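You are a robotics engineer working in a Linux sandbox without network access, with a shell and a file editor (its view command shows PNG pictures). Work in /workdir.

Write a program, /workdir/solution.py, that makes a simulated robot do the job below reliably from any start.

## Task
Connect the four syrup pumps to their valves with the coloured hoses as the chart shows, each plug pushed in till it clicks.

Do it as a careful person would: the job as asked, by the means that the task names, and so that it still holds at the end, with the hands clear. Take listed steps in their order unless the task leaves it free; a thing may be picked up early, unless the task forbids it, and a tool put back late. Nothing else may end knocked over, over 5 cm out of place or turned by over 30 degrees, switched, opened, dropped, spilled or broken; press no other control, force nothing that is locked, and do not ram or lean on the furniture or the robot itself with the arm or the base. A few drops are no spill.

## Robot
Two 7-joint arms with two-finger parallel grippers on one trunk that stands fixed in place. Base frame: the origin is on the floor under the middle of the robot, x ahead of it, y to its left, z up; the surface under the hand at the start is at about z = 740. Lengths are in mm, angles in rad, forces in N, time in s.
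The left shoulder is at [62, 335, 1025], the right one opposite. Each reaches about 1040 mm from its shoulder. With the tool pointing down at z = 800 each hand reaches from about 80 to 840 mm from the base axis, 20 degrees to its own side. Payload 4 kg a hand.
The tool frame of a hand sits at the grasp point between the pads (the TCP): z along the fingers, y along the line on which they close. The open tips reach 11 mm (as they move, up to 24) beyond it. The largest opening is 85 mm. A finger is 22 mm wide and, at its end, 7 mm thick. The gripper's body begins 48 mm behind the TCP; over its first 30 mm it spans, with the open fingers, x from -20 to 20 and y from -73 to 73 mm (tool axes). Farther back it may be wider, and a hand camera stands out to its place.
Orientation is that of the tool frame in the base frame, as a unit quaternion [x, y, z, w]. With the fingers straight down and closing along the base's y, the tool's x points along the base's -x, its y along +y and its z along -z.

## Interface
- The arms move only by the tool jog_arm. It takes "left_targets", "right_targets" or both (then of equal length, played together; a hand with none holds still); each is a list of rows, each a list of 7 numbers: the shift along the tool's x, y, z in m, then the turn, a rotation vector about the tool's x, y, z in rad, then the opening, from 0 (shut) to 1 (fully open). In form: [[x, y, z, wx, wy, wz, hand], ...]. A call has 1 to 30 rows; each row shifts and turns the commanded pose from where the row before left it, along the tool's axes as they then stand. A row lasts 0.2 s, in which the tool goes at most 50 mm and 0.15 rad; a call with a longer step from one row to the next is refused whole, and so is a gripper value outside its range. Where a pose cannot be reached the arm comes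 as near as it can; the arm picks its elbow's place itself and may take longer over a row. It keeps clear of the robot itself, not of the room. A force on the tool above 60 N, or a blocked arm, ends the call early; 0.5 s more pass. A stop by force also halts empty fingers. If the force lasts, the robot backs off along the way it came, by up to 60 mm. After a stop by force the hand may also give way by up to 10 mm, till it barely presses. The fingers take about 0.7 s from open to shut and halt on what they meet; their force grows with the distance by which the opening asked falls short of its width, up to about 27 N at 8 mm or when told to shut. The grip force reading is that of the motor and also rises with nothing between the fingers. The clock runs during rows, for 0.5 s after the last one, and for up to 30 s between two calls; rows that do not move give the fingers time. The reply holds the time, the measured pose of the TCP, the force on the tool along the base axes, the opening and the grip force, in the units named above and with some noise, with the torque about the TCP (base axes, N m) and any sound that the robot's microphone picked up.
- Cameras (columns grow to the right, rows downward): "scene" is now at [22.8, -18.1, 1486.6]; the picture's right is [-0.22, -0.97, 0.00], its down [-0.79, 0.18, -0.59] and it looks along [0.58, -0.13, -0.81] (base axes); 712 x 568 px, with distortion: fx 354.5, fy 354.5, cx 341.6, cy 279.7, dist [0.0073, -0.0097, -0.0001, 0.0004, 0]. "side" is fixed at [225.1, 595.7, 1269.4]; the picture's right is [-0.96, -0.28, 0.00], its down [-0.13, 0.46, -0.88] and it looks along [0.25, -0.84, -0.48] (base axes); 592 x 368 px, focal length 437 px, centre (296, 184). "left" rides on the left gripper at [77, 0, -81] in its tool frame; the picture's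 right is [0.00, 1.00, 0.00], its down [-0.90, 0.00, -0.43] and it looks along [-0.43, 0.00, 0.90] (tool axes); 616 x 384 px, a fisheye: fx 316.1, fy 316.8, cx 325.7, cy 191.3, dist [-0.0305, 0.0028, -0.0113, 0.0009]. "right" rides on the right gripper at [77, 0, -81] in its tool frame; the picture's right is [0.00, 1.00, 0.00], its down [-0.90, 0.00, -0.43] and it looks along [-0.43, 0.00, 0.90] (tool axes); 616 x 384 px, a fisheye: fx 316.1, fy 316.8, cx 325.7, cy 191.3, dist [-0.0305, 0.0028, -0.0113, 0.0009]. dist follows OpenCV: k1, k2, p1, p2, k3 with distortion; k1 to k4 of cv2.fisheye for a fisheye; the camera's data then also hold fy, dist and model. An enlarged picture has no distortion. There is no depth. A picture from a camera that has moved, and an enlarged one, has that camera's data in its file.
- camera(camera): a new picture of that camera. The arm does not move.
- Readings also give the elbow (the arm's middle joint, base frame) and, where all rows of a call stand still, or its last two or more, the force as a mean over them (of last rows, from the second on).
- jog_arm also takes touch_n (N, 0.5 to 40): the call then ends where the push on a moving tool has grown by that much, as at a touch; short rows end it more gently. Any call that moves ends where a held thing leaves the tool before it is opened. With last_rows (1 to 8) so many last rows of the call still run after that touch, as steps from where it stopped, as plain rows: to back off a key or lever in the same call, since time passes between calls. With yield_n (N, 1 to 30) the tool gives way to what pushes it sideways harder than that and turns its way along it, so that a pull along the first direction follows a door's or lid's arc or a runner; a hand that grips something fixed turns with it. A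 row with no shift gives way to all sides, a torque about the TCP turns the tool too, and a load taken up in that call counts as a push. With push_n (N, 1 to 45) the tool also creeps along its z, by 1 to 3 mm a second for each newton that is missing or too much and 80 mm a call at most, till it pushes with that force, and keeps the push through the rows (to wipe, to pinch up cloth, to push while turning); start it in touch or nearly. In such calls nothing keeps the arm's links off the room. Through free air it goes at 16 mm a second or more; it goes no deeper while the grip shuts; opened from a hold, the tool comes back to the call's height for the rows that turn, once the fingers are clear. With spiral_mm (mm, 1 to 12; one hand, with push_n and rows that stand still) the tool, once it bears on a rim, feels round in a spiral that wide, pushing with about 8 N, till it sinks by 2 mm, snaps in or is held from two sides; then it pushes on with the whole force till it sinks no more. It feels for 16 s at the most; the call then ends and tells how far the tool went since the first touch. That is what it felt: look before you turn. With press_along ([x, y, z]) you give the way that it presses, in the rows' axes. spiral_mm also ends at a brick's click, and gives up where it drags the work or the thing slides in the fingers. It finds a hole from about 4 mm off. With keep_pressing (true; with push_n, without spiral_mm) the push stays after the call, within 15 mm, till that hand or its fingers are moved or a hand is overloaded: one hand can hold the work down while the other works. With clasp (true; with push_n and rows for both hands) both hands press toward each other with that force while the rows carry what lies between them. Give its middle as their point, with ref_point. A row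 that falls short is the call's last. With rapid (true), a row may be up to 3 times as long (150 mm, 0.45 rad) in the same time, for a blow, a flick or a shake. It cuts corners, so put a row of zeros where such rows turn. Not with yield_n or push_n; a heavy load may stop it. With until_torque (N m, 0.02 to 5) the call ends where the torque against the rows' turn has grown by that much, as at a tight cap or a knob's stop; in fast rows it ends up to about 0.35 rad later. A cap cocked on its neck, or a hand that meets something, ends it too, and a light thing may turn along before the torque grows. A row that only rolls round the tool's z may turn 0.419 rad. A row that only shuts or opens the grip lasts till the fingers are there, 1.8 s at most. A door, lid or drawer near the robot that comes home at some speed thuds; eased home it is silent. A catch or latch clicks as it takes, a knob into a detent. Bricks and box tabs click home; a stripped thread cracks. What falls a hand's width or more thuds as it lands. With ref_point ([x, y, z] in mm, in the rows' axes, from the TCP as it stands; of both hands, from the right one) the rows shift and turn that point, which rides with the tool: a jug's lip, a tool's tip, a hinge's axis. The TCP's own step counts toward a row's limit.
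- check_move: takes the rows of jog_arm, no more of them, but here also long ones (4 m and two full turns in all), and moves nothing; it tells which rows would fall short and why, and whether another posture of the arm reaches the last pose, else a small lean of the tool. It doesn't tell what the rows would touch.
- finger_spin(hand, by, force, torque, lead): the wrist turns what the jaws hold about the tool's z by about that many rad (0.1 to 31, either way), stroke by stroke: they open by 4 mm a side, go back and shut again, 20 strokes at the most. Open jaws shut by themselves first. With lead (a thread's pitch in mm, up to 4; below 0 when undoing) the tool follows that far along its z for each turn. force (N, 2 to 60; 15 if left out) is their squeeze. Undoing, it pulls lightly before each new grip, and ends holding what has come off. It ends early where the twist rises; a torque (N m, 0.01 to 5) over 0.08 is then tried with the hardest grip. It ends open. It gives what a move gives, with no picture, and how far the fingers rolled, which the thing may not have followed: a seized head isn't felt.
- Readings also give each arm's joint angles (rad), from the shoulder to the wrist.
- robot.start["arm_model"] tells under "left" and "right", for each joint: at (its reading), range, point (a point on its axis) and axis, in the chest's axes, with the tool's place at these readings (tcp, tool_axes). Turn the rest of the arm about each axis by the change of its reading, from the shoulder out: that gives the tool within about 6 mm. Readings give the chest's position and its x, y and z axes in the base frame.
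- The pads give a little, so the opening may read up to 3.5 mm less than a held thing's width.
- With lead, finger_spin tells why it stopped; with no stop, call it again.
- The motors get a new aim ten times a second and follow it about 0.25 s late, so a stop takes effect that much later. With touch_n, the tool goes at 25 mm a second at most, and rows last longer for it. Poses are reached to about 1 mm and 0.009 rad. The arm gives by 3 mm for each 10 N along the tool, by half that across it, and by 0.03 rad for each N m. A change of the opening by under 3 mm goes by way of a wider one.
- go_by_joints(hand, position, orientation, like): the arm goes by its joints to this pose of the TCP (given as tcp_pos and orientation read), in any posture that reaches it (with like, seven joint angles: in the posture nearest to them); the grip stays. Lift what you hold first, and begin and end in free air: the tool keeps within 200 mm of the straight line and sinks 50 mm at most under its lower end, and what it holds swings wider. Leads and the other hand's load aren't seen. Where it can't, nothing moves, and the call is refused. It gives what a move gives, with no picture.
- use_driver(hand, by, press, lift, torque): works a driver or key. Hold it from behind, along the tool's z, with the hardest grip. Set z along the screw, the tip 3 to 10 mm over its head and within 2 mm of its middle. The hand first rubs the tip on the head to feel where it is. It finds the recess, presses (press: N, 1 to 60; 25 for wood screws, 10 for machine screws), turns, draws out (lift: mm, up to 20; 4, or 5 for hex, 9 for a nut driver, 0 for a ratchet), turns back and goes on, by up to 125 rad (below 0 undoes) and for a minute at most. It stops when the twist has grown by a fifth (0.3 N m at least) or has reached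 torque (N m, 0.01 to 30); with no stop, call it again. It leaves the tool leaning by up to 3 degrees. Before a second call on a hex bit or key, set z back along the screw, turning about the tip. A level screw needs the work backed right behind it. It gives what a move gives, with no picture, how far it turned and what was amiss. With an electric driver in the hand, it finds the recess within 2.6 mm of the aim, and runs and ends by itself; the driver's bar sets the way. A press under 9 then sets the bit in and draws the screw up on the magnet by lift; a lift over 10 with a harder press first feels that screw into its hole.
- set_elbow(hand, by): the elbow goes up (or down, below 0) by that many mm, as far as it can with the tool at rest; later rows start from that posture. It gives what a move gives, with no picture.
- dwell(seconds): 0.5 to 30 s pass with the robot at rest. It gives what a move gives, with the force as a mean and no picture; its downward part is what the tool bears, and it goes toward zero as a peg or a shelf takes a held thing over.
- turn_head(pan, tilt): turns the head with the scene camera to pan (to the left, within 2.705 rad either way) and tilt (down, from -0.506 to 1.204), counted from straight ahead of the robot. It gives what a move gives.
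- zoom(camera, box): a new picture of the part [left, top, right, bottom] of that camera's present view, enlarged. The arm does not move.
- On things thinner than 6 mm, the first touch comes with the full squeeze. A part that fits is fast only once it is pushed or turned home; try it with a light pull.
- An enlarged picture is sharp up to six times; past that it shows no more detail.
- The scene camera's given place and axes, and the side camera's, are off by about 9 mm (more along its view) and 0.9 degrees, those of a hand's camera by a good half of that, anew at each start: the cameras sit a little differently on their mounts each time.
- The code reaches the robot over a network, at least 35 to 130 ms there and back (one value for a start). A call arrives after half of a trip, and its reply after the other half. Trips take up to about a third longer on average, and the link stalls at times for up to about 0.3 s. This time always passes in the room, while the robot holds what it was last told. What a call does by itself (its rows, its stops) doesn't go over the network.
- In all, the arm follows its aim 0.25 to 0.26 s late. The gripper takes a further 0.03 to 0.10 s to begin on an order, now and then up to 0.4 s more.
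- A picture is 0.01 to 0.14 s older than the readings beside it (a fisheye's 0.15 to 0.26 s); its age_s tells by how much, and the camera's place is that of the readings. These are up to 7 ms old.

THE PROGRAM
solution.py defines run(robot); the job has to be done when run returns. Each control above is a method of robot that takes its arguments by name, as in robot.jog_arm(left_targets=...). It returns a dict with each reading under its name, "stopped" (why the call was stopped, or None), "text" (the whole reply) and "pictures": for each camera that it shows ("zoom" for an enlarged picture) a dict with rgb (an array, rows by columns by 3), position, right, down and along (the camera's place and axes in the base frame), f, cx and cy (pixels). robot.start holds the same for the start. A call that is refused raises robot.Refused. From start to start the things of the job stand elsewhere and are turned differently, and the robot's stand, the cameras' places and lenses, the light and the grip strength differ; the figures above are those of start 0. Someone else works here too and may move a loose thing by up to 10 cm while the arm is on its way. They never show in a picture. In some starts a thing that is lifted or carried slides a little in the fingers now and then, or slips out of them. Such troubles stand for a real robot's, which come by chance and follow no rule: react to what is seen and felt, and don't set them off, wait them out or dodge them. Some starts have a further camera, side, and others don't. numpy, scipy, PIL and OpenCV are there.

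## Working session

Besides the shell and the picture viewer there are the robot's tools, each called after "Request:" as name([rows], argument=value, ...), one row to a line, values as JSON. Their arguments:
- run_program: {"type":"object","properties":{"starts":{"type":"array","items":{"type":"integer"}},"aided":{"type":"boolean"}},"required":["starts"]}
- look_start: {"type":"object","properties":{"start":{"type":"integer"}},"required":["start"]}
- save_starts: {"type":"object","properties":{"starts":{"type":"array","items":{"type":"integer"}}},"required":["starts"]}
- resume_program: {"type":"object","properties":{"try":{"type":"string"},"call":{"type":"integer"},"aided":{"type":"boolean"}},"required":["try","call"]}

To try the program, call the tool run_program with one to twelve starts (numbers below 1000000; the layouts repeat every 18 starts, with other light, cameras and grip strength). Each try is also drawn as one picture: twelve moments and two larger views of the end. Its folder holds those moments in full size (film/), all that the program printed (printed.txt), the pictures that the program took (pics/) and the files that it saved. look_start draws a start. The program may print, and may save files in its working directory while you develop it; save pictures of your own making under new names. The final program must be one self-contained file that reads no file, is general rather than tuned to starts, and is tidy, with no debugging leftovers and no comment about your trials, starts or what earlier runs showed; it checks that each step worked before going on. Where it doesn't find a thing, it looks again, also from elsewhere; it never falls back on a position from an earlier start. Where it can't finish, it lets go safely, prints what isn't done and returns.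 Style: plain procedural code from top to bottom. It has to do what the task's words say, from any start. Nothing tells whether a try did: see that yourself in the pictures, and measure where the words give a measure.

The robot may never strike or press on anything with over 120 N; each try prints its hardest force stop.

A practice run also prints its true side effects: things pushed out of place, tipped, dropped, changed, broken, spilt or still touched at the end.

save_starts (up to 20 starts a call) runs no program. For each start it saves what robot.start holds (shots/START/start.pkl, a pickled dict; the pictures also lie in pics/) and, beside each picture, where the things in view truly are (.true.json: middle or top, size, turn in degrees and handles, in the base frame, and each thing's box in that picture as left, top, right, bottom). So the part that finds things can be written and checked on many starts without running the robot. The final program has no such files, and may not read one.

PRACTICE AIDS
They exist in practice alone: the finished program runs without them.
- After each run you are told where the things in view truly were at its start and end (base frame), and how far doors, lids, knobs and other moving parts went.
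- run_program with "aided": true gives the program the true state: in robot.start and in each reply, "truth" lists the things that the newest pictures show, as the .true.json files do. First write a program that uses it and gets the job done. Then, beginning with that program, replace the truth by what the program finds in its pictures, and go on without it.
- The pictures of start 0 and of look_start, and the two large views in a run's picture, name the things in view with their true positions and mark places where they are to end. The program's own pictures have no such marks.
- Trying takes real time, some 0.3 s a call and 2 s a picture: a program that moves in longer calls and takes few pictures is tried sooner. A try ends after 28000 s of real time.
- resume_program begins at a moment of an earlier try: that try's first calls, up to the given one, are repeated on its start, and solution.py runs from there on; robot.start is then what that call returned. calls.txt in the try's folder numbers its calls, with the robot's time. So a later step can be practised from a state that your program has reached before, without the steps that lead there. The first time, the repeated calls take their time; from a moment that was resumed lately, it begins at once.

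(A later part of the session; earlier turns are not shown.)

View /workdir/v/s.png

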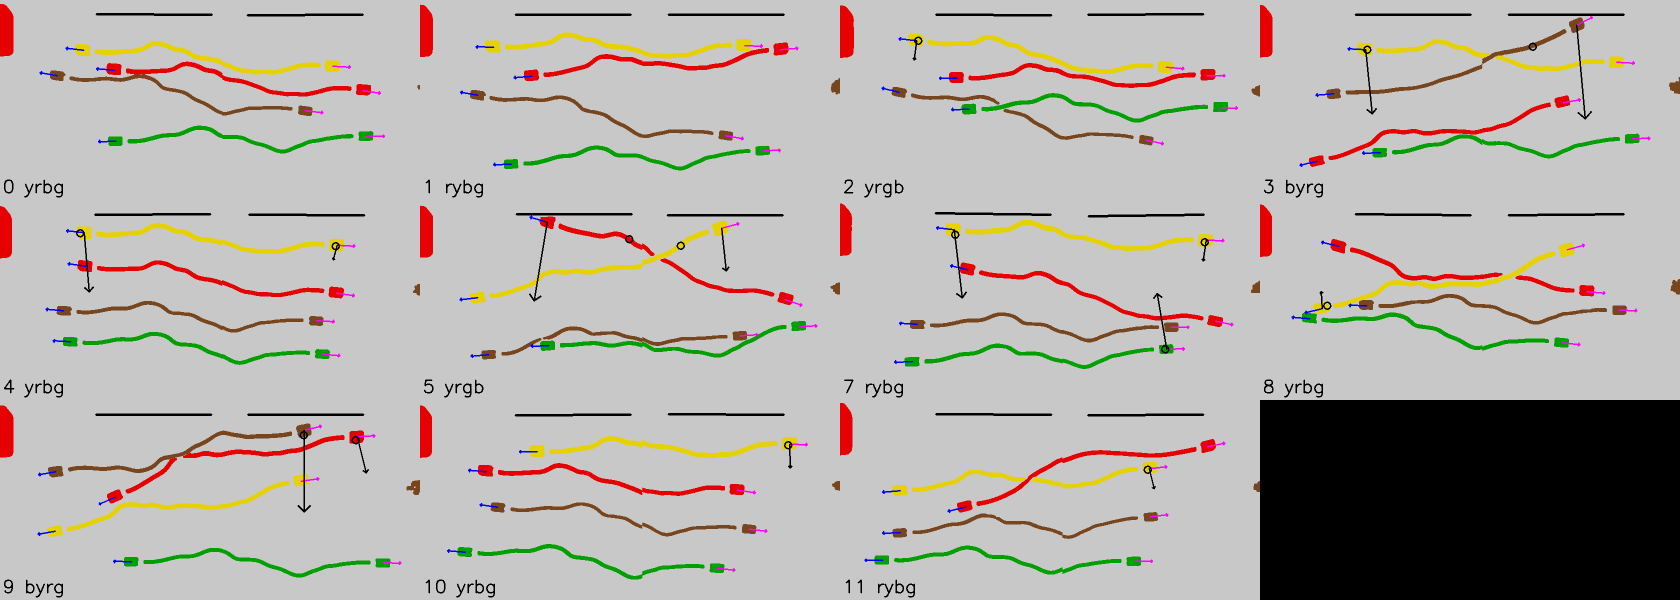

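```bash
cd /workdir; ls; wc -l src/*.py; cat build.sh; cat dev_log.py
```

```text
__pycache__
base.py
build.sh
calib.pkl
data
dev_collect.py
dev_log.py
dev_x.py
ed.py
geo.py
harvest.py
ikt.py
lib.py
mont.py
o.txt
pics
runs
shots
show.sh
solution.py
src
src_012
start0
summ.py
t1.py
t10.py
t11.py
t12.py
t13.py
t14.py
t15.py
t16.py
t17.py
t18.py
t19.py
t2.py
t20.py
t21.py
t22.py
t23.py
t24.py
t3.py
t4.py
t5.py
t6.py
t7.py
t8.py
t9.py
v
   57 src/10_head.py
  150 src/20_motion.py
   79 src/30_camera.py
  155 src/40_boxes.py
   79 src/45_chart.py
  135 src/50_table.py
  152 src/55_plugs.py
  232 src/60_plan.py
  310 src/70_handle.py
   61 src/90_main.py
 1410 total
#!/bin/bash
cd /workdir; cat src/[0-9]*.py "$@" > solution.py; python3 -m py_compile solution.py


# ================= development only =================
import pickle as _pickle, sys as _sys, time as _time
_T0 = _time.time()
np.set_printoptions(precision=1, suppress=True, linewidth=170)
class _Log:
    def __init__(self, robot):
        self._r = robot; self.start = robot.start; self.Refused = robot.Refused; self._n = 0; self._f = open('log.txt', 'w'); self._rec = open('calls.pkl', 'wb')
        self._keep('start', {}, robot.start, '')
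    def _keep(self, name, kw, r, who):
        r = dict(r); r.pop('text', None)
        r['pictures'] = {c: dict(p, rgb=cv2.imencode('.png', p['rgb'])[1]) for c, p in (r.get('pictures') or {}).items()}
        _pickle.dump((name, kw, r, who), self._rec); self._rec.flush()
    def __getattr__(self, name):
        def call(**kw):
            fr = _sys._getframe(1); who = []
            while fr and len(who) < 4 and fr.f_code.co_name != 'run':
                if fr.f_code.co_name not in ('jog', '<listcomp>', '<dictcomp>'): who.append(fr.f_code.co_name)
                fr = fr.f_back
            who = '<'.join(who)
            r = getattr(self._r, name)(**kw); self._n += 1
            self._keep(name, kw, r, who)
            s = f"{self._n} {name} [{who}] {({k: v for k, v in kw.items() if not k.endswith('_targets') and k not in ('orientation','like','position','press_along')}) or ''} wall {_time.time() - _T0:.0f}"
            for h in HANDS:
                if h + '_tcp_pos' in r and (h + '_targets' in kw or kw.get('hand') == h):
                    e = Rotation.from_matrix(Rotation.from_quat(r[h + '_orientation']).as_matrix() @ turn('y', np.pi)).as_euler('ZXY', degrees=True)
                    s += f"\n     {r['clock']} {h[0]} {r[h+'_tcp_pos']} ylr {e[0]:.0f} {-e[2]:.0f} {e[1]:.0f} F {r[h+'_wrist_force']} w {r[h+'_grip_width']} g {r[h+'_grasp_force']} q {np.round(r[h+'_joint angles'],2).tolist()}"
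            if r.get('stopped'): s += '\n     STOP ' + r['stopped']
            if r.get('heard'): s += '\n     HEARD ' + str(r['heard'])
            extra = [l for l in r['text'].split('\n') if not l.startswith(('left_', 'right_', 'clock', 'chest', 'head', 'left joints', 'right joints', 'stopped', 'heard', 'taken')) and 'it has an f' not in l]
            if extra: s += '\n     ' + str(extra)
            self._f.write(s + '\n'); self._f.flush()
            return r
        return call
_run = run
def run(robot):
    log = _Log(robot)
    global print
    import builtins
    def print(*a):
        (builtins.print(*a) if str(a[0]).startswith(('Not', 'All', '{')) else None); log._f.write('>> ' + ' '.join(map(str, a)) + '\n'); log._f.flush()
    _run(log)
```

```bash
cd /workdir; cat src/10_head.py src/20_motion.py src/30_camera.py
```

```text
"""Connect the four syrup pumps to their valves with the coloured hoses, as the chart shows.

The hand cameras find the two boxes, are calibrated on the sockets and read the chart.
Then, hose by hose, each hand takes one plug, and the plugs are pushed in till they click.
Lengths are in mm, angles in rad, places in the base frame unless a name says otherwise.
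"""
import contextlib
import itertools

import cv2
import numpy as np
from scipy import ndimage
from scipy.optimize import least_squares, linear_sum_assignment
from scipy.spatial.transform import Rotation

HANDS = ("left", "right")
SIDE = {"left": 1.0, "right": -1.0}
UP = np.array([0.0, 0.0, 1.0])

# Hue range (degrees) and least chroma of each hose, measured against the grey of the table.
COLOURS = {"brown": (11, 31, 0.15), "yellow": (38, 75, 0.3), "green": (80, 160, 0.16), "red": (-25, 8, 0.24)}

# The boxes. A box's frame starts on the table under the middle of its front; x goes inward.
PITCH = 55.0
SLOTS = PITCH * np.array([1.5, 0.5, -0.5, -1.5])
SOCKET_HEIGHT = 45.0
SOCKET_RADIUS = 4.5
BOX_SIZE = (100.0, 230.0, 90.0)
CAP_INSET = 48.0
CAP_HEIGHT = {"left": 108.0, "right": 120.0}

# A plug, measured from the middle of its square body toward the nose.
BODY_LENGTH, BODY_WIDTH, BODY_ROUNDING = 26.0, 17.7, 3.0
EDGE_ROUNDING = 2.58
NOSE_TIP, NOSE_LENGTH, COLLAR_END = 29.0, 16.0, -26.0
NOSE_RADIUS, LAST_RING = 4.0, 24.45
HOSE_WIDTH = 8.0
PLUG_SPAN = 503.0

# The arms. The wrist has to keep between two distances from the shoulder.
SHOULDER = np.array([62.0, 335.0, 1025.0])
WRIST_BEHIND = 309.5
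WRIST_REACH = (264.0, 715.0)
FINGER_TIP = 23.5
LEAN = 0.16
SHIFT_LIFT = 24.0
TABLE = 740.0

# The map of the table has 1 mm cells; its corner is given from the middle between the two fronts.
MAP_CORNER = np.array([-400.0, -440.0])
MAP_SHAPE = (520, 1000)
PLUG_AREA = ((-355, 30), (-365, 450))
LAYING_AREA = ((-300, -90), (-305, 390))

MOST_STEPS = 45

state = {}


# ---------------------------------------------------------------- moving

def turn(axis, angle):
    return cv2.Rodrigues(np.eye(3)["xyz".index(axis)] * angle)[0]


def heading(yaw):
    return np.array([np.cos(yaw), np.sin(yaw), 0.0])


def unit(vector):
    return vector / np.linalg.norm(vector)


def other_hand(hand):
    return HANDS[hand == "left"]


def tool_axes(yaw, lean=0.0, roll=0.0):
    """The tool pointing down, camera behind it as seen along yaw; lean tips the fingers forward, roll to the left."""
    return turn("z", yaw) @ turn("x", roll) @ turn("y", np.pi - lean)


def measured(hand):
    reply = state["reply"]
    return np.array(reply[hand + "_tcp_pos"], float), Rotation.from_quat(reply[hand + "_orientation"]).as_matrix()


def force(hand):
    return np.array(state["reply"][hand + "_wrist_force"], float)


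def width(hand):
    return state["reply"][hand + "_grip_width"]


def resync(hand):
    """Take the measured pose for the commanded one, keeping count of whole turns."""
    place, axes = measured(hand)
    roll, tip, yaw = Rotation.from_matrix(axes @ turn("y", np.pi)).as_euler("ZXY")[[1, 2, 0]]
    before = state["aim"][hand][3]
    state["aim"][hand] = np.r_[place, before + wrap(yaw - before), -tip, roll]


def wrap(angle):
    return (angle + np.pi) % (2 * np.pi) - np.pi


def jog(robot, rows, **options):
    """One jog_arm call; notes the reply and what was heard."""
    reply = robot.jog_arm(**{hand + "_targets": np.array(r).tolist() for hand, r in rows.items()}, **options)
    state["reply"] = reply
    state["heard"] += " " + str(reply.get("heard") or "")
    return reply


def move(robot, goals, step=40.0, **options):
    """Move hands together in straight lines to goals (x, y, z, yaw, lean, roll). True if they got there."""
    goals = {hand: np.array(goal, float) for hand, goal in goals.items()}
    ways = {hand: goals[hand] - state["aim"][hand] for hand in goals}
    count = int(np.ceil(max(max(np.linalg.norm(w[:3]) / step, np.abs(w[3:]).sum() / 0.14, 1) for w in ways.values())))
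    rows = {}
    for hand, way in ways.items():
        poses = [state["aim"][hand] + way * k / count for k in range(count + 1)] + [goals[hand]]
        rows[hand] = []
        for a, b in zip(poses, poses[1:]):
            back = tool_axes(*a[3:]).T
            spin = Rotation.from_matrix(back @ tool_axes(*b[3:])).as_rotvec()
            rows[hand].append([*(back @ (b - a)[:3] / 1000), *spin, state["grip"][hand]])
    for first in range(0, count + 1, 30):
        reply = jog(robot, {hand: r[first:first + 30] for hand, r in rows.items()}, **options)
        for hand in goals:
            state["aim"][hand] = goals[hand] - ways[hand] * max(0, count - first - 30) / count
        if reply["stopped"]:
            break
    arrived = not reply["stopped"]
    for hand in goals:
        before = state["aim"][hand]
        resync(hand)
        off = state["aim"][hand] - before
        if not reply["stopped"] and np.linalg.norm(force(hand)) > 3:
            state["aim"][hand] = before
        elif reply["stopped"] or np.linalg.norm(off[:3]) > 8 or np.abs(off[3:]).max() > 0.06:
            arrived = False
        else:
            state["aim"][hand] = before + 0.3 * off
    return arrived


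def shifted(hand, by):
    return state["aim"][hand] + np.r_[by, 0, 0, 0]


def drawn_back(pose, by):
    """The pose moved back along the tool's own axis."""
    return pose - np.r_[by * tool_axes(*pose[3:])[:, 2], 0, 0, 0]


def wrist_distance(hand, pose):
    return np.linalg.norm(drawn_back(pose, WRIST_BEHIND)[:3] - SHOULDER * [1, SIDE[hand], 1])


def reachable(hand, pose):
    """The pose, raised if the wrist would otherwise come too near the shoulder."""
    pose = np.array(pose, float)
    while wrist_distance(hand, pose) < WRIST_REACH[0]:
        pose[2] += 5
    return pose


def hand_yaw(hand, yaw):
    """The same yaw, counted through the outward side, to which this wrist turns freely."""
    return SIDE[hand] * (wrap(SIDE[hand] * yaw - 2.0) + 2.0)


def set_grip(robot, hands, opening):
    """Set the opening of these hands, in mm."""
    for hand in hands:
        state["grip"][hand] = min(1.0, opening / 85.0)
    if jog(robot, {hand: [[0] * 6 + [state["grip"][hand]]] * 2 for hand in hands})["stopped"]:
        for hand in hands:
            resync(hand)


def pose_for_camera(hand, target, yaw, lean, distance, row=0.0):
    """The tool pose from which the hand camera sees target at that distance, row rad above the picture's middle."""
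    axes = tool_axes(yaw, lean)
    place, along = state["mount"][hand]
    sight = axes @ turn("y", row) @ along
    return np.r_[target - distance * sight - axes @ place, yaw, lean, 0.0]


def rest_pose(hand):
    return np.array([420.0, SIDE[hand] * 350.0, TABLE + 330.0, SIDE[hand] * 0.2, 0.0, 0.0])


def take_posture(robot, hand):
    """Go to the rest pose with the elbow out and the wrist free to turn outward."""
    goal = rest_pose(hand)
    like = [0.1, 0.4, -0.6, 1.5, 0.25, 1.3, 2.45] if hand == "left" else [-0.2, 0.4, -0.7, 1.5, 0.25, 1.3, 2.35]
    joints = np.array(state["reply"][hand + "_joint angles"])
    if np.abs(joints - like).max() > 1.2:
        with contextlib.suppress(robot.Refused):
            state["reply"] = robot.go_by_joints(hand=hand, position=goal[:3].tolist(), like=like,
                                                orientation=Rotation.from_matrix(tool_axes(*goal[3:])).as_quat().tolist())
            state["aim"][hand] = goal
            resync(hand)
    move(robot, {hand: goal})


# ---------------------------------------------------------------- pictures

def view_of(picture, fix):
    """A picture with its camera's pose, corrected by fix: a shift and a turn in the camera's own axes."""
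    axes = np.stack([picture["right"], picture["down"], picture["along"]], 1).astype(float)
    return dict(picture, origin=np.array(picture["position"], float) + axes @ fix[:3],
                axes=axes @ Rotation.from_rotvec(fix[3:]).as_matrix())


def project(view, points):
    """Pixel (column, row) of each point."""
    local = (np.asarray(points, float) - view["origin"]) @ view["axes"]
    if view.get("model") == "fisheye":
        off = np.maximum(np.hypot(local[..., 0], local[..., 1]), 1e-9)
        angle = np.minimum(np.arctan2(off, local[..., 2]), 1.4)
        scale = angle * np.polyval([*view["dist"][::-1], 1.0], angle ** 2) / off
    else:
        scale = 1 / np.maximum(local[..., 2], 1.0)
    return np.stack([view["cx"] + view["f"] * local[..., 0] * scale,
                     view["cy"] + view.get("fy", view["f"]) * local[..., 1] * scale], -1)


def sample(view, points, image=None):
    """What the picture shows at a grid of points in space; black outside the picture."""
    pixels = project(view, points).astype(np.float32)
    return cv2.remap(view["rgb"] if image is None else image, pixels[..., 0], pixels[..., 1], cv2.INTER_LINEAR)


def grid(origin, first, second, rows, columns):
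    return origin + np.multiply.outer(rows, first)[:, None] + np.multiply.outer(columns, second)[None]


def look(robot, hand, points=None):
    """A picture of that hand's camera; with points, the enlarged part that holds them."""
    if points is None:
        return view_of(robot.camera(camera=hand)["pictures"][hand], state["fix"][hand])
    place, axes = measured(hand)
    lens = state["lens"][hand]
    pixels = project(dict(lens, origin=place + axes @ lens["origin"], axes=axes @ lens["axes"]), points)
    size = np.array(lens["rgb"].shape[1::-1])
    low = np.clip(pixels.min(0), 0, size - 40)
    high = np.clip(pixels.max(0), low + 39, size - 1)
    box = [int(v) for v in (*low, *high)]
    return view_of(robot.zoom(camera=hand, box=box)["pictures"]["zoom"], state["fix"][hand])


def grey_of(rgb):
    """The colour of the table: the middle one of the nearly grey, well lit pixels."""
    pixels = rgb[::3, ::3].reshape(-1, 3).astype(float)
    top = pixels.max(1)
    plain = pixels[(top > 70) & (top < 250) & (pixels.min(1) > 0.7 * top)]
    return np.median(plain, 0) if len(plain) > 50 else np.full(3, 200.0)


def hsv_of(rgb, grey):
    """Hue (degrees, -60 to 300), saturation and brightness, all measured against the grey."""
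    hsv = cv2.cvtColor((rgb / grey).astype(np.float32), cv2.COLOR_RGB2HSV)
    return (hsv[..., 0] + 60) % 360 - 60, hsv[..., 1], hsv[..., 2]


def colour_masks(rgb, grey, light=1.0):
    hue, saturation, value = hsv_of(rgb, grey)
    return {name: (hue >= low) & (hue <= high) & (saturation > 0.19) & (saturation * value > least * light)
            for name, (low, high, least) in COLOURS.items()}


def disc(radius):
    span = np.arange(-int(radius), int(radius) + 1)
    return (np.hypot(span[:, None], span) <= radius).astype(np.uint8)


def mean_over(image, inner, outer):
    """Mean of the image over a ring round each pixel."""
    span = np.arange(-int(outer), int(outer) + 1)
    distance = np.hypot(span[:, None], span)
    ring = ((distance >= inner) & (distance <= outer)).astype(np.float32)
    return cv2.filter2D(image.astype(np.float32), -1, ring / ring.sum())
```

```bash
cd /workdir; cat src/40_boxes.py src/45_chart.py
```

```text
# ---------------------------------------------------------------- the boxes

def box_points(box, local):
    """Points given in the frame of a box (x, y, z, yaw), in the base frame."""
    return np.asarray(local, float) @ turn("z", box[3]).T + box[:3]


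def sockets_of(box):
    return box_points(box, [[0, y, SOCKET_HEIGHT] for y in SLOTS])


def along_row(image, cell):
    """For each pixel, the image at the four places of a row of sockets centred there."""
    return np.array([np.roll(image, int(round(y / cell)), 1) for y in SLOTS])


def spot_box(view, hand):
    """Rough pose and score of a box from its row of four caps: coloured buttons (pumps) or brass knobs (valves)."""
    grey = grey_of(view["rgb"])
    centre = np.array([700.0, 0.0, TABLE + CAP_HEIGHT[hand]])
    cell = PITCH / 22
    best = (0.0, None)
    for yaw in np.radians(np.arange(-20, 21, 5)):
        points = grid(centre, heading(yaw), heading(yaw + np.pi / 2), np.arange(-320, 320, cell), np.arange(-700, 700, cell))
        rgb = sample(view, points)
        hue, saturation, value = hsv_of(rgb, grey)
        dark = (value < 0.62) & (saturation * value < 0.12) & (value > 0)
        if hand == "left":
            kinds = [mean_over(m, 0, 9 / cell) for m in colour_masks(rgb, grey).values()]
            cap = np.max(kinds, 0) * mean_over(dark, 13 / cell, 17 / cell)
            variety = np.sum([along_row(kind, cell).max(0) > 0.5 for kind in kinds], 0) >= 3
        else:
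            brass = (hue > 12) & (hue < 60) & (saturation * value > 0.15)
            cap = mean_over(brass, 0, 5.5 / cell) * mean_over(dark, 10 / cell, 15 / cell) ** 2
            variety = True
        caps = along_row(cap, cell)
        score = (caps.min(0) + caps.mean(0)) / 2 * (caps.min(0) > 0.05) * variety
        at = np.unravel_index(score.argmax(), score.shape)
        if score[at] > best[0]:
            best = (score[at], np.r_[points[at][:2] - CAP_INSET * heading(yaw)[:2], TABLE, yaw])
    return best


def roundness(view, points, cell, hand):
    """For a grid on a front, how clearly a socket's edge lies round each point: a dark hole (pumps) or a light rim (valves)."""
    shade = np.log(sample(view, points, view["rgb"].astype(np.float32).mean(2)) + 12)

    def at(radius, angle):
        shift = np.float32([[1, 0, -radius * np.cos(angle) / cell], [0, 1, -radius * np.sin(angle) / cell]])
        return cv2.warpAffine(shade, shift, shade.shape[::-1], borderMode=cv2.BORDER_REPLICATE)

    edges = []
    for angle in np.arange(16) * np.pi / 8:
        if hand == "left":
            edges.append(at(SOCKET_RADIUS + 1.0, angle) - at(SOCKET_RADIUS - 1.2, angle))
        else:
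            rim = np.max([at(SOCKET_RADIUS + more, angle) for more in (-0.4, 0.0, 0.4)], 0)
            edges.append(rim - np.maximum(at(SOCKET_RADIUS - 1.8, angle), at(SOCKET_RADIUS + 1.8, angle)))
    return cv2.GaussianBlur(np.sort(edges, 0)[2:12].mean(0), (0, 0), 1.0)


def peak_middle(score, points, peak):
    """The middle of a peak of the score, finer than the grid of points."""
    near = tuple(slice(max(p - 4, 0), p + 5) for p in peak)
    weight = np.maximum(score[near] - 0.5 * score[tuple(peak)], 0)
    return np.average(points[near].reshape(-1, 3), 0, weight.ravel())


def find_sockets(view, box, hand):
    """Pixels of the four sockets of a box whose pose is roughly known, or None."""
    cell = 0.4
    points = grid(box[:3], UP, heading(box[3] + np.pi / 2), np.arange(-30, 125, cell), np.arange(-135, 135, cell))
    score = roundness(view, points, cell, hand)
    peaks = np.argwhere((score == ndimage.maximum_filter(score, 15)) & (score > 0.04))
    peaks = peaks[np.argsort(-score[tuple(peaks.T)])[:25]]
    best, row = 0.0, None
    for first, last in itertools.permutations(peaks, 2):
        step = (last - first) / 3
        if abs(step[1] * cell + PITCH) > 7 or abs(step[0]) * cell > 7:
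            continue
        gaps = np.linalg.norm(first + np.arange(4)[:, None, None] * step - peaks, axis=2)
        four = peaks[gaps.argmin(1)]
        total = np.log(score[tuple(four.T)]).mean() + 10
        if gaps.min(1).max() * cell < 3 and total > best:
            best, row = total, four
    return None if row is None else project(view, [peak_middle(score, points, peak) for peak in row])


def find_socket(view, hand, expected):
    """Where the picture shows the socket that is expected there, or None."""
    cell = 0.3
    span = np.arange(-40, 41) * cell
    points = grid(expected, UP, heading(state["box"][hand][3] + np.pi / 2), span, span)
    score = roundness(view, points, cell, hand) * (np.linalg.norm(points - expected, axis=2) < 6)
    return peak_middle(score, points, np.unravel_index(score.argmax(), score.shape)) if score.max() > 0.08 else None


def fit_box(sightings, box):
    """The box's pose and the camera's mounting error that together explain the sockets seen, and each view's misfit."""
    def misses(guess):
        gaps = []
        for picture, pixels in sightings:
            view = view_of(picture, guess[4:])
            reach = np.linalg.norm(sockets_of(guess) - view["origin"], axis=1)[:, None]
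            gaps.append((project(view, sockets_of(guess)) - pixels) * reach / view["f"])
        return np.ravel(gaps)
    fit = least_squares(lambda guess: np.r_[misses(guess) / 0.15, (guess[2] - TABLE) / 0.5, guess[4:7] / [4, 4, 8], guess[7:] / 0.01],
                        np.r_[box, np.zeros(6)], x_scale=[1, 1, 1, 0.01, 1, 1, 1, 0.01, 0.01, 0.01], loss="soft_l1")
    return fit.x[:4], fit.x[4:], np.abs(misses(fit.x)).reshape(len(sightings), -1).max(1)


def spot_boxes(robot, hands, ahead, aside):
    """Look down on the boxes with both hand cameras. Returns the rough pose of each one seen, by the hand that serves it."""
    aims = {hand: np.array([ahead, aside + SIDE[hand] * 180, TABLE + 105]) for hand in HANDS}
    move(robot, {hand: reachable(hand, pose_for_camera(hand, aims[hand], SIDE[hand] * 0.05, 0.3, 420, 0.1)) for hand in HANDS})
    views = [look(robot, hand) for hand in HANDS]
    spotted = {hand: max((spot_box(view, hand) for view in views), key=lambda pair: pair[0]) for hand in hands}
    return {hand: box for hand, (score, box) in spotted.items() if score > 0.12}


def measure_box(robot, hand, rough):
    """Measure a box and calibrate this hand's camera on its sockets. Returns the labels under them, or None."""
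    move(robot, {other_hand(hand): rest_pose(other_hand(hand))})
    box, sightings = rough, []
    for yaw, lean, distance, row in ((0.05, 0.5, 220, 0.05), (0.75, 0.45, 240, 0.05), (0.4, 0.25, 330, 0.0),
                                     (0.05, 0.0, 240, -0.05), (0.05, 0.4, 300, 0.0), (0.5, 0.3, 260, 0.05),
                                     (0.25, 0.55, 250, 0.1), (0.9, 0.3, 300, 0.0)):
        move(robot, {hand: pose_for_camera(hand, sockets_of(rough).mean(0), rough[3] + SIDE[hand] * yaw, lean, distance, row)})
        view = look(robot, hand, box_points(box, [[0, y, z] for y in (-118, 118) for z in (0, 70)]))
        pixels = find_sockets(view, box, hand)
        if pixels is None:
            continue
        sightings.append((view, pixels))
        fitted, fix, misfits = fit_box(sightings, rough)
        if misfits.max() > 1.3 or np.linalg.norm(fitted[:3] - rough[:3]) > 50:
            del sightings[misfits.argmax()]
            continue
        box = fitted
        if len(sightings) == 4:
            state["box"][hand], state["fix"][hand] = box, fix
            return socket_labels([view_of(view, fix) for view, _ in sightings], box, hand)
    return None


def find_boxes(robot):
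    """Find and measure both boxes, from other places too if need be. Returns their labels by hand, or None."""
    labels = {}
    for ahead, aside in ((680, -90), (680, 80), (680, -260), (540, -90), (800, -90)):
        for hand, rough in spot_boxes(robot, [hand for hand in HANDS if hand not in state["box"]], ahead, aside).items():
            labels[hand] = measure_box(robot, hand, rough)
        if len(state["box"]) == 2:
            return labels
    return None


# ---------------------------------------------------------------- the chart

def glyph(rgb, light):
    """The lettering in a patch, cut to its outline and brought to one size, as a unit vector."""
    ink = rgb.min(2) if light else 255 - rgb.max(2)
    ink = cv2.morphologyEx(ink.astype(np.uint8), cv2.MORPH_TOPHAT, np.ones((15, 15), np.uint8))
    parts, count = ndimage.label(cv2.threshold(ink, 0, 1, cv2.THRESH_OTSU)[1])
    rim = np.r_[parts[:, 0], parts[:, -1], [] if light else parts[-1]]
    letters = [k for k in range(1, count + 1) if k not in rim and (parts == k).sum() > 25]
    if not letters:
        return np.zeros(48 * 16)
    left, top, across, down = cv2.boundingRect(np.isin(parts, letters).astype(np.uint8))
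    cut = cv2.resize(ink[top:top + down, left:left + across].astype(np.float32), (48, 16), interpolation=cv2.INTER_AREA)
    cut = cv2.GaussianBlur(cut, (0, 0), 1.0).ravel()
    return (cut - cut.mean()) / (cut.std() * np.sqrt(cut.size) + 1e-6)


def socket_labels(views, box, hand):
    """The lettering under each socket of a box, as each view shows it."""
    labels = []
    for y in SLOTS:
        points = grid(box_points(box, [0, y, 0]), UP, heading(box[3] + np.pi / 2),
                      np.arange(33, 2, -0.5), np.arange(27.5, -27.5, -0.5))
        labels.append([glyph(sample(view, points), hand == "right") for view in views])
    return np.array(labels)


def chart_bars(rgb):
    """Colour and both ends of each coloured bar in an upright picture of the chart, from the top down."""
    bars = []
    for colour, mask in colour_masks(rgb, grey_of(rgb)).items():
        parts, count = ndimage.label(cv2.morphologyEx(mask.astype(np.uint8), cv2.MORPH_OPEN, np.ones((5, 5), np.uint8)))
        found = []
        for part in range(1, count + 1):
            rows, columns = np.nonzero(parts == part)
            length = np.ptp(columns)
            if length > 100 and 0.035 < len(rows) / length ** 2 < 0.11:
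                line, ends = np.polyfit(columns, rows, 1), np.percentile(columns, [0.5, 99.5])
                found.append((length, np.c_[ends, np.polyval(line, ends)]))
        if found:
            bars.append((colour, max(found, key=lambda bar: bar[0])[1]))
    return sorted(bars, key=lambda bar: bar[1][:, 1].mean())


def read_chart(view, middle, yaw, labels):
    """For each hose colour, the number of its socket on each box (0 is leftmost); None if the chart can't be read."""
    rgb = sample(view, grid(middle, UP, heading(yaw + np.pi / 2), np.arange(160, -160, -1.0), np.arange(340, -340, -1.0)))
    bars = chart_bars(rgb)
    if len(bars) != len(COLOURS):
        return None
    straight = np.array([[x, 45.0 + 90 * row] for row in range(4) for x in (220, 620)])
    warp = cv2.findHomography(np.vstack([ends for _, ends in bars]), straight)[0]
    page = cv2.warpPerspective(rgb, warp, (780, 360))
    lines = {colour: {} for colour, _ in bars}
    for hand, margin, columns in (("left", 18, slice(44, 213)), ("right", 14, slice(640, 740))):
        printed = [glyph(row[margin:-margin, columns], hand == "right") for row in np.split(page, 4)]
        likeness = np.einsum("rk,svk->rsv", printed, labels[hand]).max(2)
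        rows, sockets = linear_sum_assignment(-likeness)
        if np.sort(likeness[rows, sockets])[1] < 0.6:
            return None
        for (colour, _), socket in zip(bars, sockets):
            lines[colour][hand] = int(socket)
    return lines


def study_chart(robot, labels):
    """Look at the chart behind the boxes, from several places if need be. Returns what read_chart gives."""
    move(robot, {"right": rest_pose("right")})
    yaw = state["box"]["left"][3]
    for aside, lean, distance in ((0, 0.7, 420), (70, 0.6, 400), (-70, 0.8, 460), (0, 0.5, 520)):
        middle = bench_points([215, aside, 165])
        move(robot, {"left": reachable("left", pose_for_camera("left", middle, yaw, lean, distance, 0.1))})
        for corners in (bench_points([[215, aside + y, z] for y in (-280, 280) for z in (60, 270)]), None):
            lines = read_chart(look(robot, "left", corners), middle, yaw, labels)
            if lines:
                return lines
    return None
```

```bash
cd /workdir; cat src/50_table.py src/55_plugs.py
```

```text
# ---------------------------------------------------------------- the table

def bench_points(local):
    """Points given from the table's surface in the middle between the two fronts, in the base frame."""
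    return box_points((state["box"]["left"] + state["box"]["right"]) / 2, local)


def bench_local(points):
    bench = (state["box"]["left"] + state["box"]["right"]) / 2
    return (points - bench[:3]) @ turn("z", bench[3])


def map_points(height=0.0):
    """The place of each cell of the map."""
    return bench_points(grid(np.r_[MAP_CORNER, height], np.eye(3)[0], np.eye(3)[1], *map(np.arange, MAP_SHAPE)))


def map_cells(points):
    return np.rint(bench_local(points)[..., :2] - MAP_CORNER).astype(np.int32)


def read_map(layer, points):
    cells = np.clip(map_cells(points), 0, np.array(MAP_SHAPE) - 1)
    return layer[cells[..., 0], cells[..., 1]]


def note_hoses(view, where=True):
    """Enter in the map which hose colour the picture shows in each cell."""
    open_view = np.ones(view["rgb"].shape[:2], np.uint8)
    for box in state["box"].values():
        corners = itertools.product((0, BOX_SIZE[0]), (-BOX_SIZE[1] / 2, BOX_SIZE[1] / 2), (0, BOX_SIZE[2] + 35))
        outline = np.clip(project(view, box_points(box, list(corners))), -9999, 9999).astype(np.int32)
        cv2.fillConvexPoly(open_view, cv2.convexHull(outline), 0)
    points = map_points(HOSE_WIDTH * 0.75)
    seen = (sample(view, points, open_view) > 0) & where
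    rgb, grey = sample(view, points), grey_of(view["rgb"])
    light = np.clip(cv2.medianBlur(rgb[..., 1].copy(), 45) / grey[1], 0.6, 1.1)
    for colour, mask in colour_masks(rgb, grey, light).items():
        mask = cv2.morphologyEx(mask.astype(np.uint8), cv2.MORPH_CLOSE, disc(1.5))
        state["map"][colour][seen] = cv2.morphologyEx(mask, cv2.MORPH_OPEN, disc(2.3))[seen]


def patch(along, across):
    """Points 2 mm apart over a level rectangle, or over several given by their ranges across."""
    return np.array([[x, y, 0] for x in np.arange(along[0], along[1] + 1, 2)
                     for low, high in across for y in np.arange(low, high + 1, 2)], float)


def bulky_things():
    """The cells of the map taken by coloured things too large to be a hose or a plug."""
    return np.max([cv2.morphologyEx(layer, cv2.MORPH_OPEN, np.ones((36, 36), np.uint8)) for layer in state["map"].values()], 0)


def find_plugs(colour, where):
    """The plugs of that colour in these cells of the map, clearest first: each the body's middle and the nose's yaw."""
    own = state["map"][colour]
    shown = own + 0.5 * (sum(state["map"].values()) > own)
    fill = cv2.GaussianBlur(mean_over(own, 0, 9), (0, 0), 2)
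    peaks = (fill == ndimage.maximum_filter(fill, 21)) & (fill > 0.55) & (mean_over(own, 18, 24) < 0.3) & where
    parts = [(shown, 1.0, patch((-12, 12), [(-7, 7)])), (shown, 0.5, patch((-45, -27), [(-2, 2)])),
             (own, -0.5, patch((-14, 14), [(-16, -14), (14, 16)])), (own, -0.5, patch((20, 36), [(-8, 8)])),
             (own, -0.5, patch((-40, -20), [(-12, -8), (8, 12)]))]
    yaws = np.radians(np.arange(-180, 180, 3))
    turns = Rotation.from_euler("z", yaws[:, None]).as_matrix()
    found = []
    for peak in map_points(BODY_WIDTH / 2)[peaks]:
        if any(np.linalg.norm(peak[:2] - plug[:2]) < 16 for _, plug in found):
            continue
        middles = peak + patch((-4, 4), [(-4, 4)])
        score = sum(weight * read_map(layer, middles[:, None, None] + points @ turns.transpose(0, 2, 1)).mean(2)
                    for layer, weight, points in parts)
        best = score.max(1).argmax()
        if score.max() > 1.12:
            found.append((score.max(), np.r_[middles[best], np.angle(np.exp(1j * yaws[score[best] > score.max() - 0.02]).sum())]))
    return [plug for _, plug in sorted(found, key=lambda pair: -pair[0])]


def trace_hose(colour, plug):
    """Points 8 mm apart along the hose from this plug's collar on, each with the yaw back toward the plug."""
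    own = state["map"][colour]
    depth = cv2.GaussianBlur(own + 0.4 * (sum(state["map"].values()) > own), (0, 0), 2)
    place, yaw = plug[:3] + COLLAR_END * heading(plug[3]), plug[3]
    path = []
    for _ in range(56):
        options = yaw + np.radians(np.arange(-30, 31, 3))
        ahead = place - np.multiply.outer([5, 8, 12, 18], [heading(option) for option in options])
        support = read_map(depth, ahead).mean(0) - 0.15 * np.abs(options - yaw)
        if support.max() < 0.15:
            break
        yaw = options[support.argmax()]
        place = place - 8 * heading(yaw)
        path.append(np.r_[place[:2], TABLE + HOSE_WIDTH / 2, yaw])
    return np.array(path).reshape(-1, 4)


def lying_on(colour, path):
    """The colours of the hoses that cross over this one."""
    points = np.linspace(path[:-1, :3], path[1:, :3], 4, endpoint=False).reshape(-1, 3)
    hidden = read_map(cv2.dilate(state["map"][colour], disc(2)), points) == 0
    return {other for other, layer in state["map"].items() if (read_map(layer, points)[hidden] > 0).any()}


def survey(robot, viewpoint):
    """Map the hoses from above with both hand cameras and note the plugs that lie loose."""
    ahead, aside, height = ((-188, 190, 400), (-130, 250, 380), (-230, 150, 430))[viewpoint % 3]
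    yaw = state["box"]["left"][3]
    move(robot, {hand: reachable(hand, [*bench_points([ahead, SIDE[hand] * aside, height]), yaw + SIDE[hand] * 0.05, 0, 0])
                 for hand in HANDS})
    state["map"] = {colour: np.zeros(MAP_SHAPE, np.uint8) for colour in COLOURS}
    for hand, edge in (("left", 470), ("right", -400)):
        view = look(robot, hand, bench_points([[x, y, 0] for x in (-360, 60) for y in (-SIDE[hand] * 30, edge / 2, edge)]))
        note_hoses(view, SIDE[hand] * bench_local(map_points())[..., 1] > -15)
    state["plugs"] = {colour: loose_plugs(colour) for colour in waiting()}


def waiting():
    """The colours of the hoses that are not connected yet."""
    return [colour for colour in COLOURS if colour not in state["connected"]]


def loose_plugs(colour):
    """The plugs of that colour that lie on the table, by the hand that is to take them."""
    cells = bench_local(map_points())[..., :2]
    low, high = np.transpose(PLUG_AREA)
    plugs = find_plugs(colour, ((cells > low) & (cells < high)).all(2) & (cv2.dilate(bulky_things(), disc(15)) == 0))
    for pair in itertools.combinations(plugs, 2):
        if np.linalg.norm(pair[0][:2] - pair[1][:2]) < PLUG_SPAN + 25:
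            return dict(zip(HANDS, sorted(pair, key=lambda plug: -plug[1])))
    return {HANDS[int(bench_local(plug[:3])[1] < 0)]: plug for plug in plugs[:1]}


def socket_of(colour, hand):
    return sockets_of(state["box"][hand])[state["lines"][colour][hand]]


# ---------------------------------------------------------------- a plug, close up

def body_outline(view, colour, middle):
    """Pixels on the convex outline of the plug's body nearest to middle, or None."""
    scale = view["f"] / ((middle - view["origin"]) @ view["axes"][:, 2])
    rgb, grey = cv2.GaussianBlur(view["rgb"], (0, 0), 1.0), grey_of(view["rgb"])
    mask = cv2.morphologyEx(colour_masks(rgb, grey, 0.7)[colour].astype(np.uint8), cv2.MORPH_CLOSE, disc(0.4 * scale))
    cores, count = ndimage.label(ndimage.distance_transform_edt(mask) > 6.5 * scale)
    if count == 0:
        return None
    centres = np.array(ndimage.center_of_mass(mask, cores, range(1, count + 1)))[:, ::-1]
    gaps = np.linalg.norm(centres - project(view, middle), axis=1)
    if gaps.min() > 16 * scale:
        return None
    core = cores == gaps.argmin() + 1
    chroma = np.ptp(rgb / grey, axis=2)
    mask &= (chroma > 0.45 * np.median(chroma[core])) & (ndimage.distance_transform_edt(~core) < 11 * scale)
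    parts = ndimage.label(cv2.morphologyEx(mask, cv2.MORPH_OPEN, disc(1.2 * scale)))[0]
    body = parts == np.bincount(parts[core], minlength=2)[1:].argmax() + 1
    return cv2.convexHull(np.argwhere(body)[:, ::-1].astype(np.int32))[:, 0] if body.any() else None


def fit_plug(view, colour, plug):
    """The lying plug (x, y, z, yaw) near this one whose front and sides fit the picture, or None."""
    outline = body_outline(view, colour, plug[:3])
    if outline is None:
        return None
    half = np.array([BODY_LENGTH, BODY_WIDTH, BODY_WIDTH]) / 2 - BODY_ROUNDING
    corners = half * list(itertools.product((-1, 1), repeat=3))
    ahead = project(view, plug[:3] + heading(plug[3])) - project(view, plug[:3])
    ways = np.array([heading(np.arctan2(ahead[1], ahead[0]) + angle)[:2] for angle in np.radians(np.arange(-110, 111, 5))])
    extent = (outline @ ways.T).max(0) + 0.5
    slack = np.array([8, 8, 0, 0.2])

    def misses(change):
        points = box_points(plug + change * slack, corners)
        scale = view["f"] / ((points - view["origin"]) @ view["axes"][:, 2])
        return ((project(view, points) @ ways.T + BODY_ROUNDING * scale[:, None]).max(0) - extent) / scale.mean()

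    fit = least_squares(lambda change: np.r_[np.arcsinh(misses(change) / 0.6), change], np.zeros(4))
    return plug + fit.x * slack if np.percentile(np.abs(misses(fit.x)), 70) < 1.2 else None


def around(middle, reach):
    return middle + reach * np.array(list(itertools.product((-1, 1), (-1, 1), (0,))))


def inspect_plug(robot, hand, colour, plug):
    """The exact place of a plug that lies near the one given, or None; the map round it is renewed."""
    view = look(robot, hand, around(plug[:3], 55))
    distance = np.linalg.norm(map_points() - plug[:3], axis=2)
    note_hoses(view, distance < 70)
    near = find_plugs(colour, distance < 40)
    if not near:
        return None
    fit = fit_plug(view, colour, near[0])
    return near[0] if fit is None else fit


def find_nose(view, ring, axes):
    """Look for the last ring of a held plug's nose, whose top is expected at ring; the plug's axes have x to the nose.

    Returns how far it shows from there, across the line of sight, and how far the nose is tipped up; or None.
    The tip is told by how much of the nose the body's front edge hides.
    """
    sight = unit(ring - view["origin"])
    ahead, slant = unit(np.cross(sight, axes[:, 1])), np.arcsin(sight @ axes[:, 0])
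    cell = 0.1
    rows, columns = np.arange(-20, 14, cell), np.arange(-12, 12, cell)
    points = grid(ring, ahead, axes[:, 1], rows, columns)
    rgb = np.log(cv2.GaussianBlur(sample(view, points), (0, 0), 1.5).astype(np.float32) + 12)
    shade, saturation = rgb.min(2), np.ptp(rgb, axis=2)

    def moved(image, forward, aside=0.0):
        return np.roll(image, (-round(forward / cell), -round(aside / cell)), (0, 1))

    def band(along):
        return np.mean([moved(shade, along * np.cos(slant) + NOSE_RADIUS * (np.cos(angle) - 1) * np.sin(slant),
                              NOSE_RADIUS * np.sin(angle)) for angle in np.linspace(-1, 1, 9)], 0)

    score = (np.min([band(along) for along in (-1.5, 1.8, 3.2)], 0) - band(0)) * np.outer(np.abs(rows) < 10, np.abs(columns) < 5)
    row, column = np.unravel_index(score.argmax(), score.shape)
    print("nose", round(float(score.max()), 2))
    if score.max() < 0.35:
        return None
    gaps = rows[row] - rows
    edge = (moved(saturation, -0.5) - moved(saturation, 0.5))[:, np.abs(columns - columns[column]) < 6].mean(1)
    slants = np.linspace(1.3, 0.4, 50)
    shown = ((LAST_RING - BODY_LENGTH / 2 + BODY_ROUNDING) * np.cos(slants)
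             - (BODY_WIDTH / 2 - BODY_ROUNDING - NOSE_RADIUS) * np.sin(slants) - EDGE_ROUNDING)
    seen_slant = np.interp(gaps[(edge * (gaps > 0.3) * (gaps < 9)).argmax()], shown, slants)
    return points[row, column] - ring, np.arcsin(unit(points[row, column] - view["origin"]) @ axes[:, 0]) - seen_slant


def held_plug(hand):
    """The middle of the held plug's body and its axes (x to the nose), in the base frame."""
    place, axes = measured(hand)
    held = state["held"][hand]
    return place + axes @ held["middle"], axes @ tool_axes(0, held["lean"]).T


def held_ring(hand):
    middle, axes = held_plug(hand)
    return middle + axes @ [LAST_RING, 0, NOSE_RADIUS]


def inspect_held(robot, hand, also=(), lying=False):
    """Look at the held plug and note how it sits in the fingers. Returns the picture, or None if the hold is lost.

    A plug still lying on the table is at a known height, so only its tilt and its place along its axis are corrected.
    """
    if not holding(hand):
        return None
    held, expected = state["held"][hand], held_ring(hand)
    view = look(robot, hand, np.vstack([around(expected, 20), *also]))
    found = find_nose(view, expected, held_plug(hand)[1])
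    if found is None:
        return None
    shift, tipped = found
    held["lean"] -= tipped
    held["middle"] += measured(hand)[1].T @ UP * lying * BODY_LENGTH / 3 * abs(tipped)
    axes = held_plug(hand)[1]
    across = unit(np.cross(expected - view["origin"], axes[:, 1]))
    way = axes[:, 0] if lying else across
    slid = (expected + shift - held_ring(hand)) @ across / (way @ across)
    held["middle"] += measured(hand)[1].T @ way * slid
    held["aside"] = shift @ axes[:, 1]
    print("held", hand, "tipped", round(np.degrees(tipped), 1), "slid", round(slid, 1), "aside", round(held["aside"], 1))
    return view if abs(slid) < (8 if lying else 12) else None


def holding(hand):
    return hand in state["held"] and abs(width(hand) - BODY_WIDTH) < 3.5


def gaps_at_sockets(robot, hand):
    """Look down along the front of a box. Returns how far each plug found at its socket stands off the front."""
    box = state["box"][hand]
    camera = state["mount"][hand][0]
    move(robot, {other_hand(hand): rest_pose(other_hand(hand)),
                 hand: np.r_[box_points(box, [camera[0] - 16, 0, 215]), box[3], 0, 0]})
    view = look(robot, hand, box_points(box, [[x, y, SOCKET_HEIGHT] for x in (-70, 20) for y in (-110, 110)]))
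    grey, along, gaps = grey_of(view["rgb"]), np.arange(-50, 6, 0.2), {}
    for colour in COLOURS:
        top = grid(socket_of(colour, hand) + (BODY_WIDTH / 2 - 2) * UP, heading(box[3]), heading(box[3] + np.pi / 2),
                   along, np.array([-6, -5, 5, 6.0]))
        body = along[colour_masks(sample(view, top), grey, 0.6)[colour].mean(1) > 0.6]
        if len(body) * 0.2 > 0.7 * BODY_LENGTH:
            gaps[colour] = -BODY_LENGTH / 2 - np.percentile(body, [10, 90]).mean()
    return gaps
```

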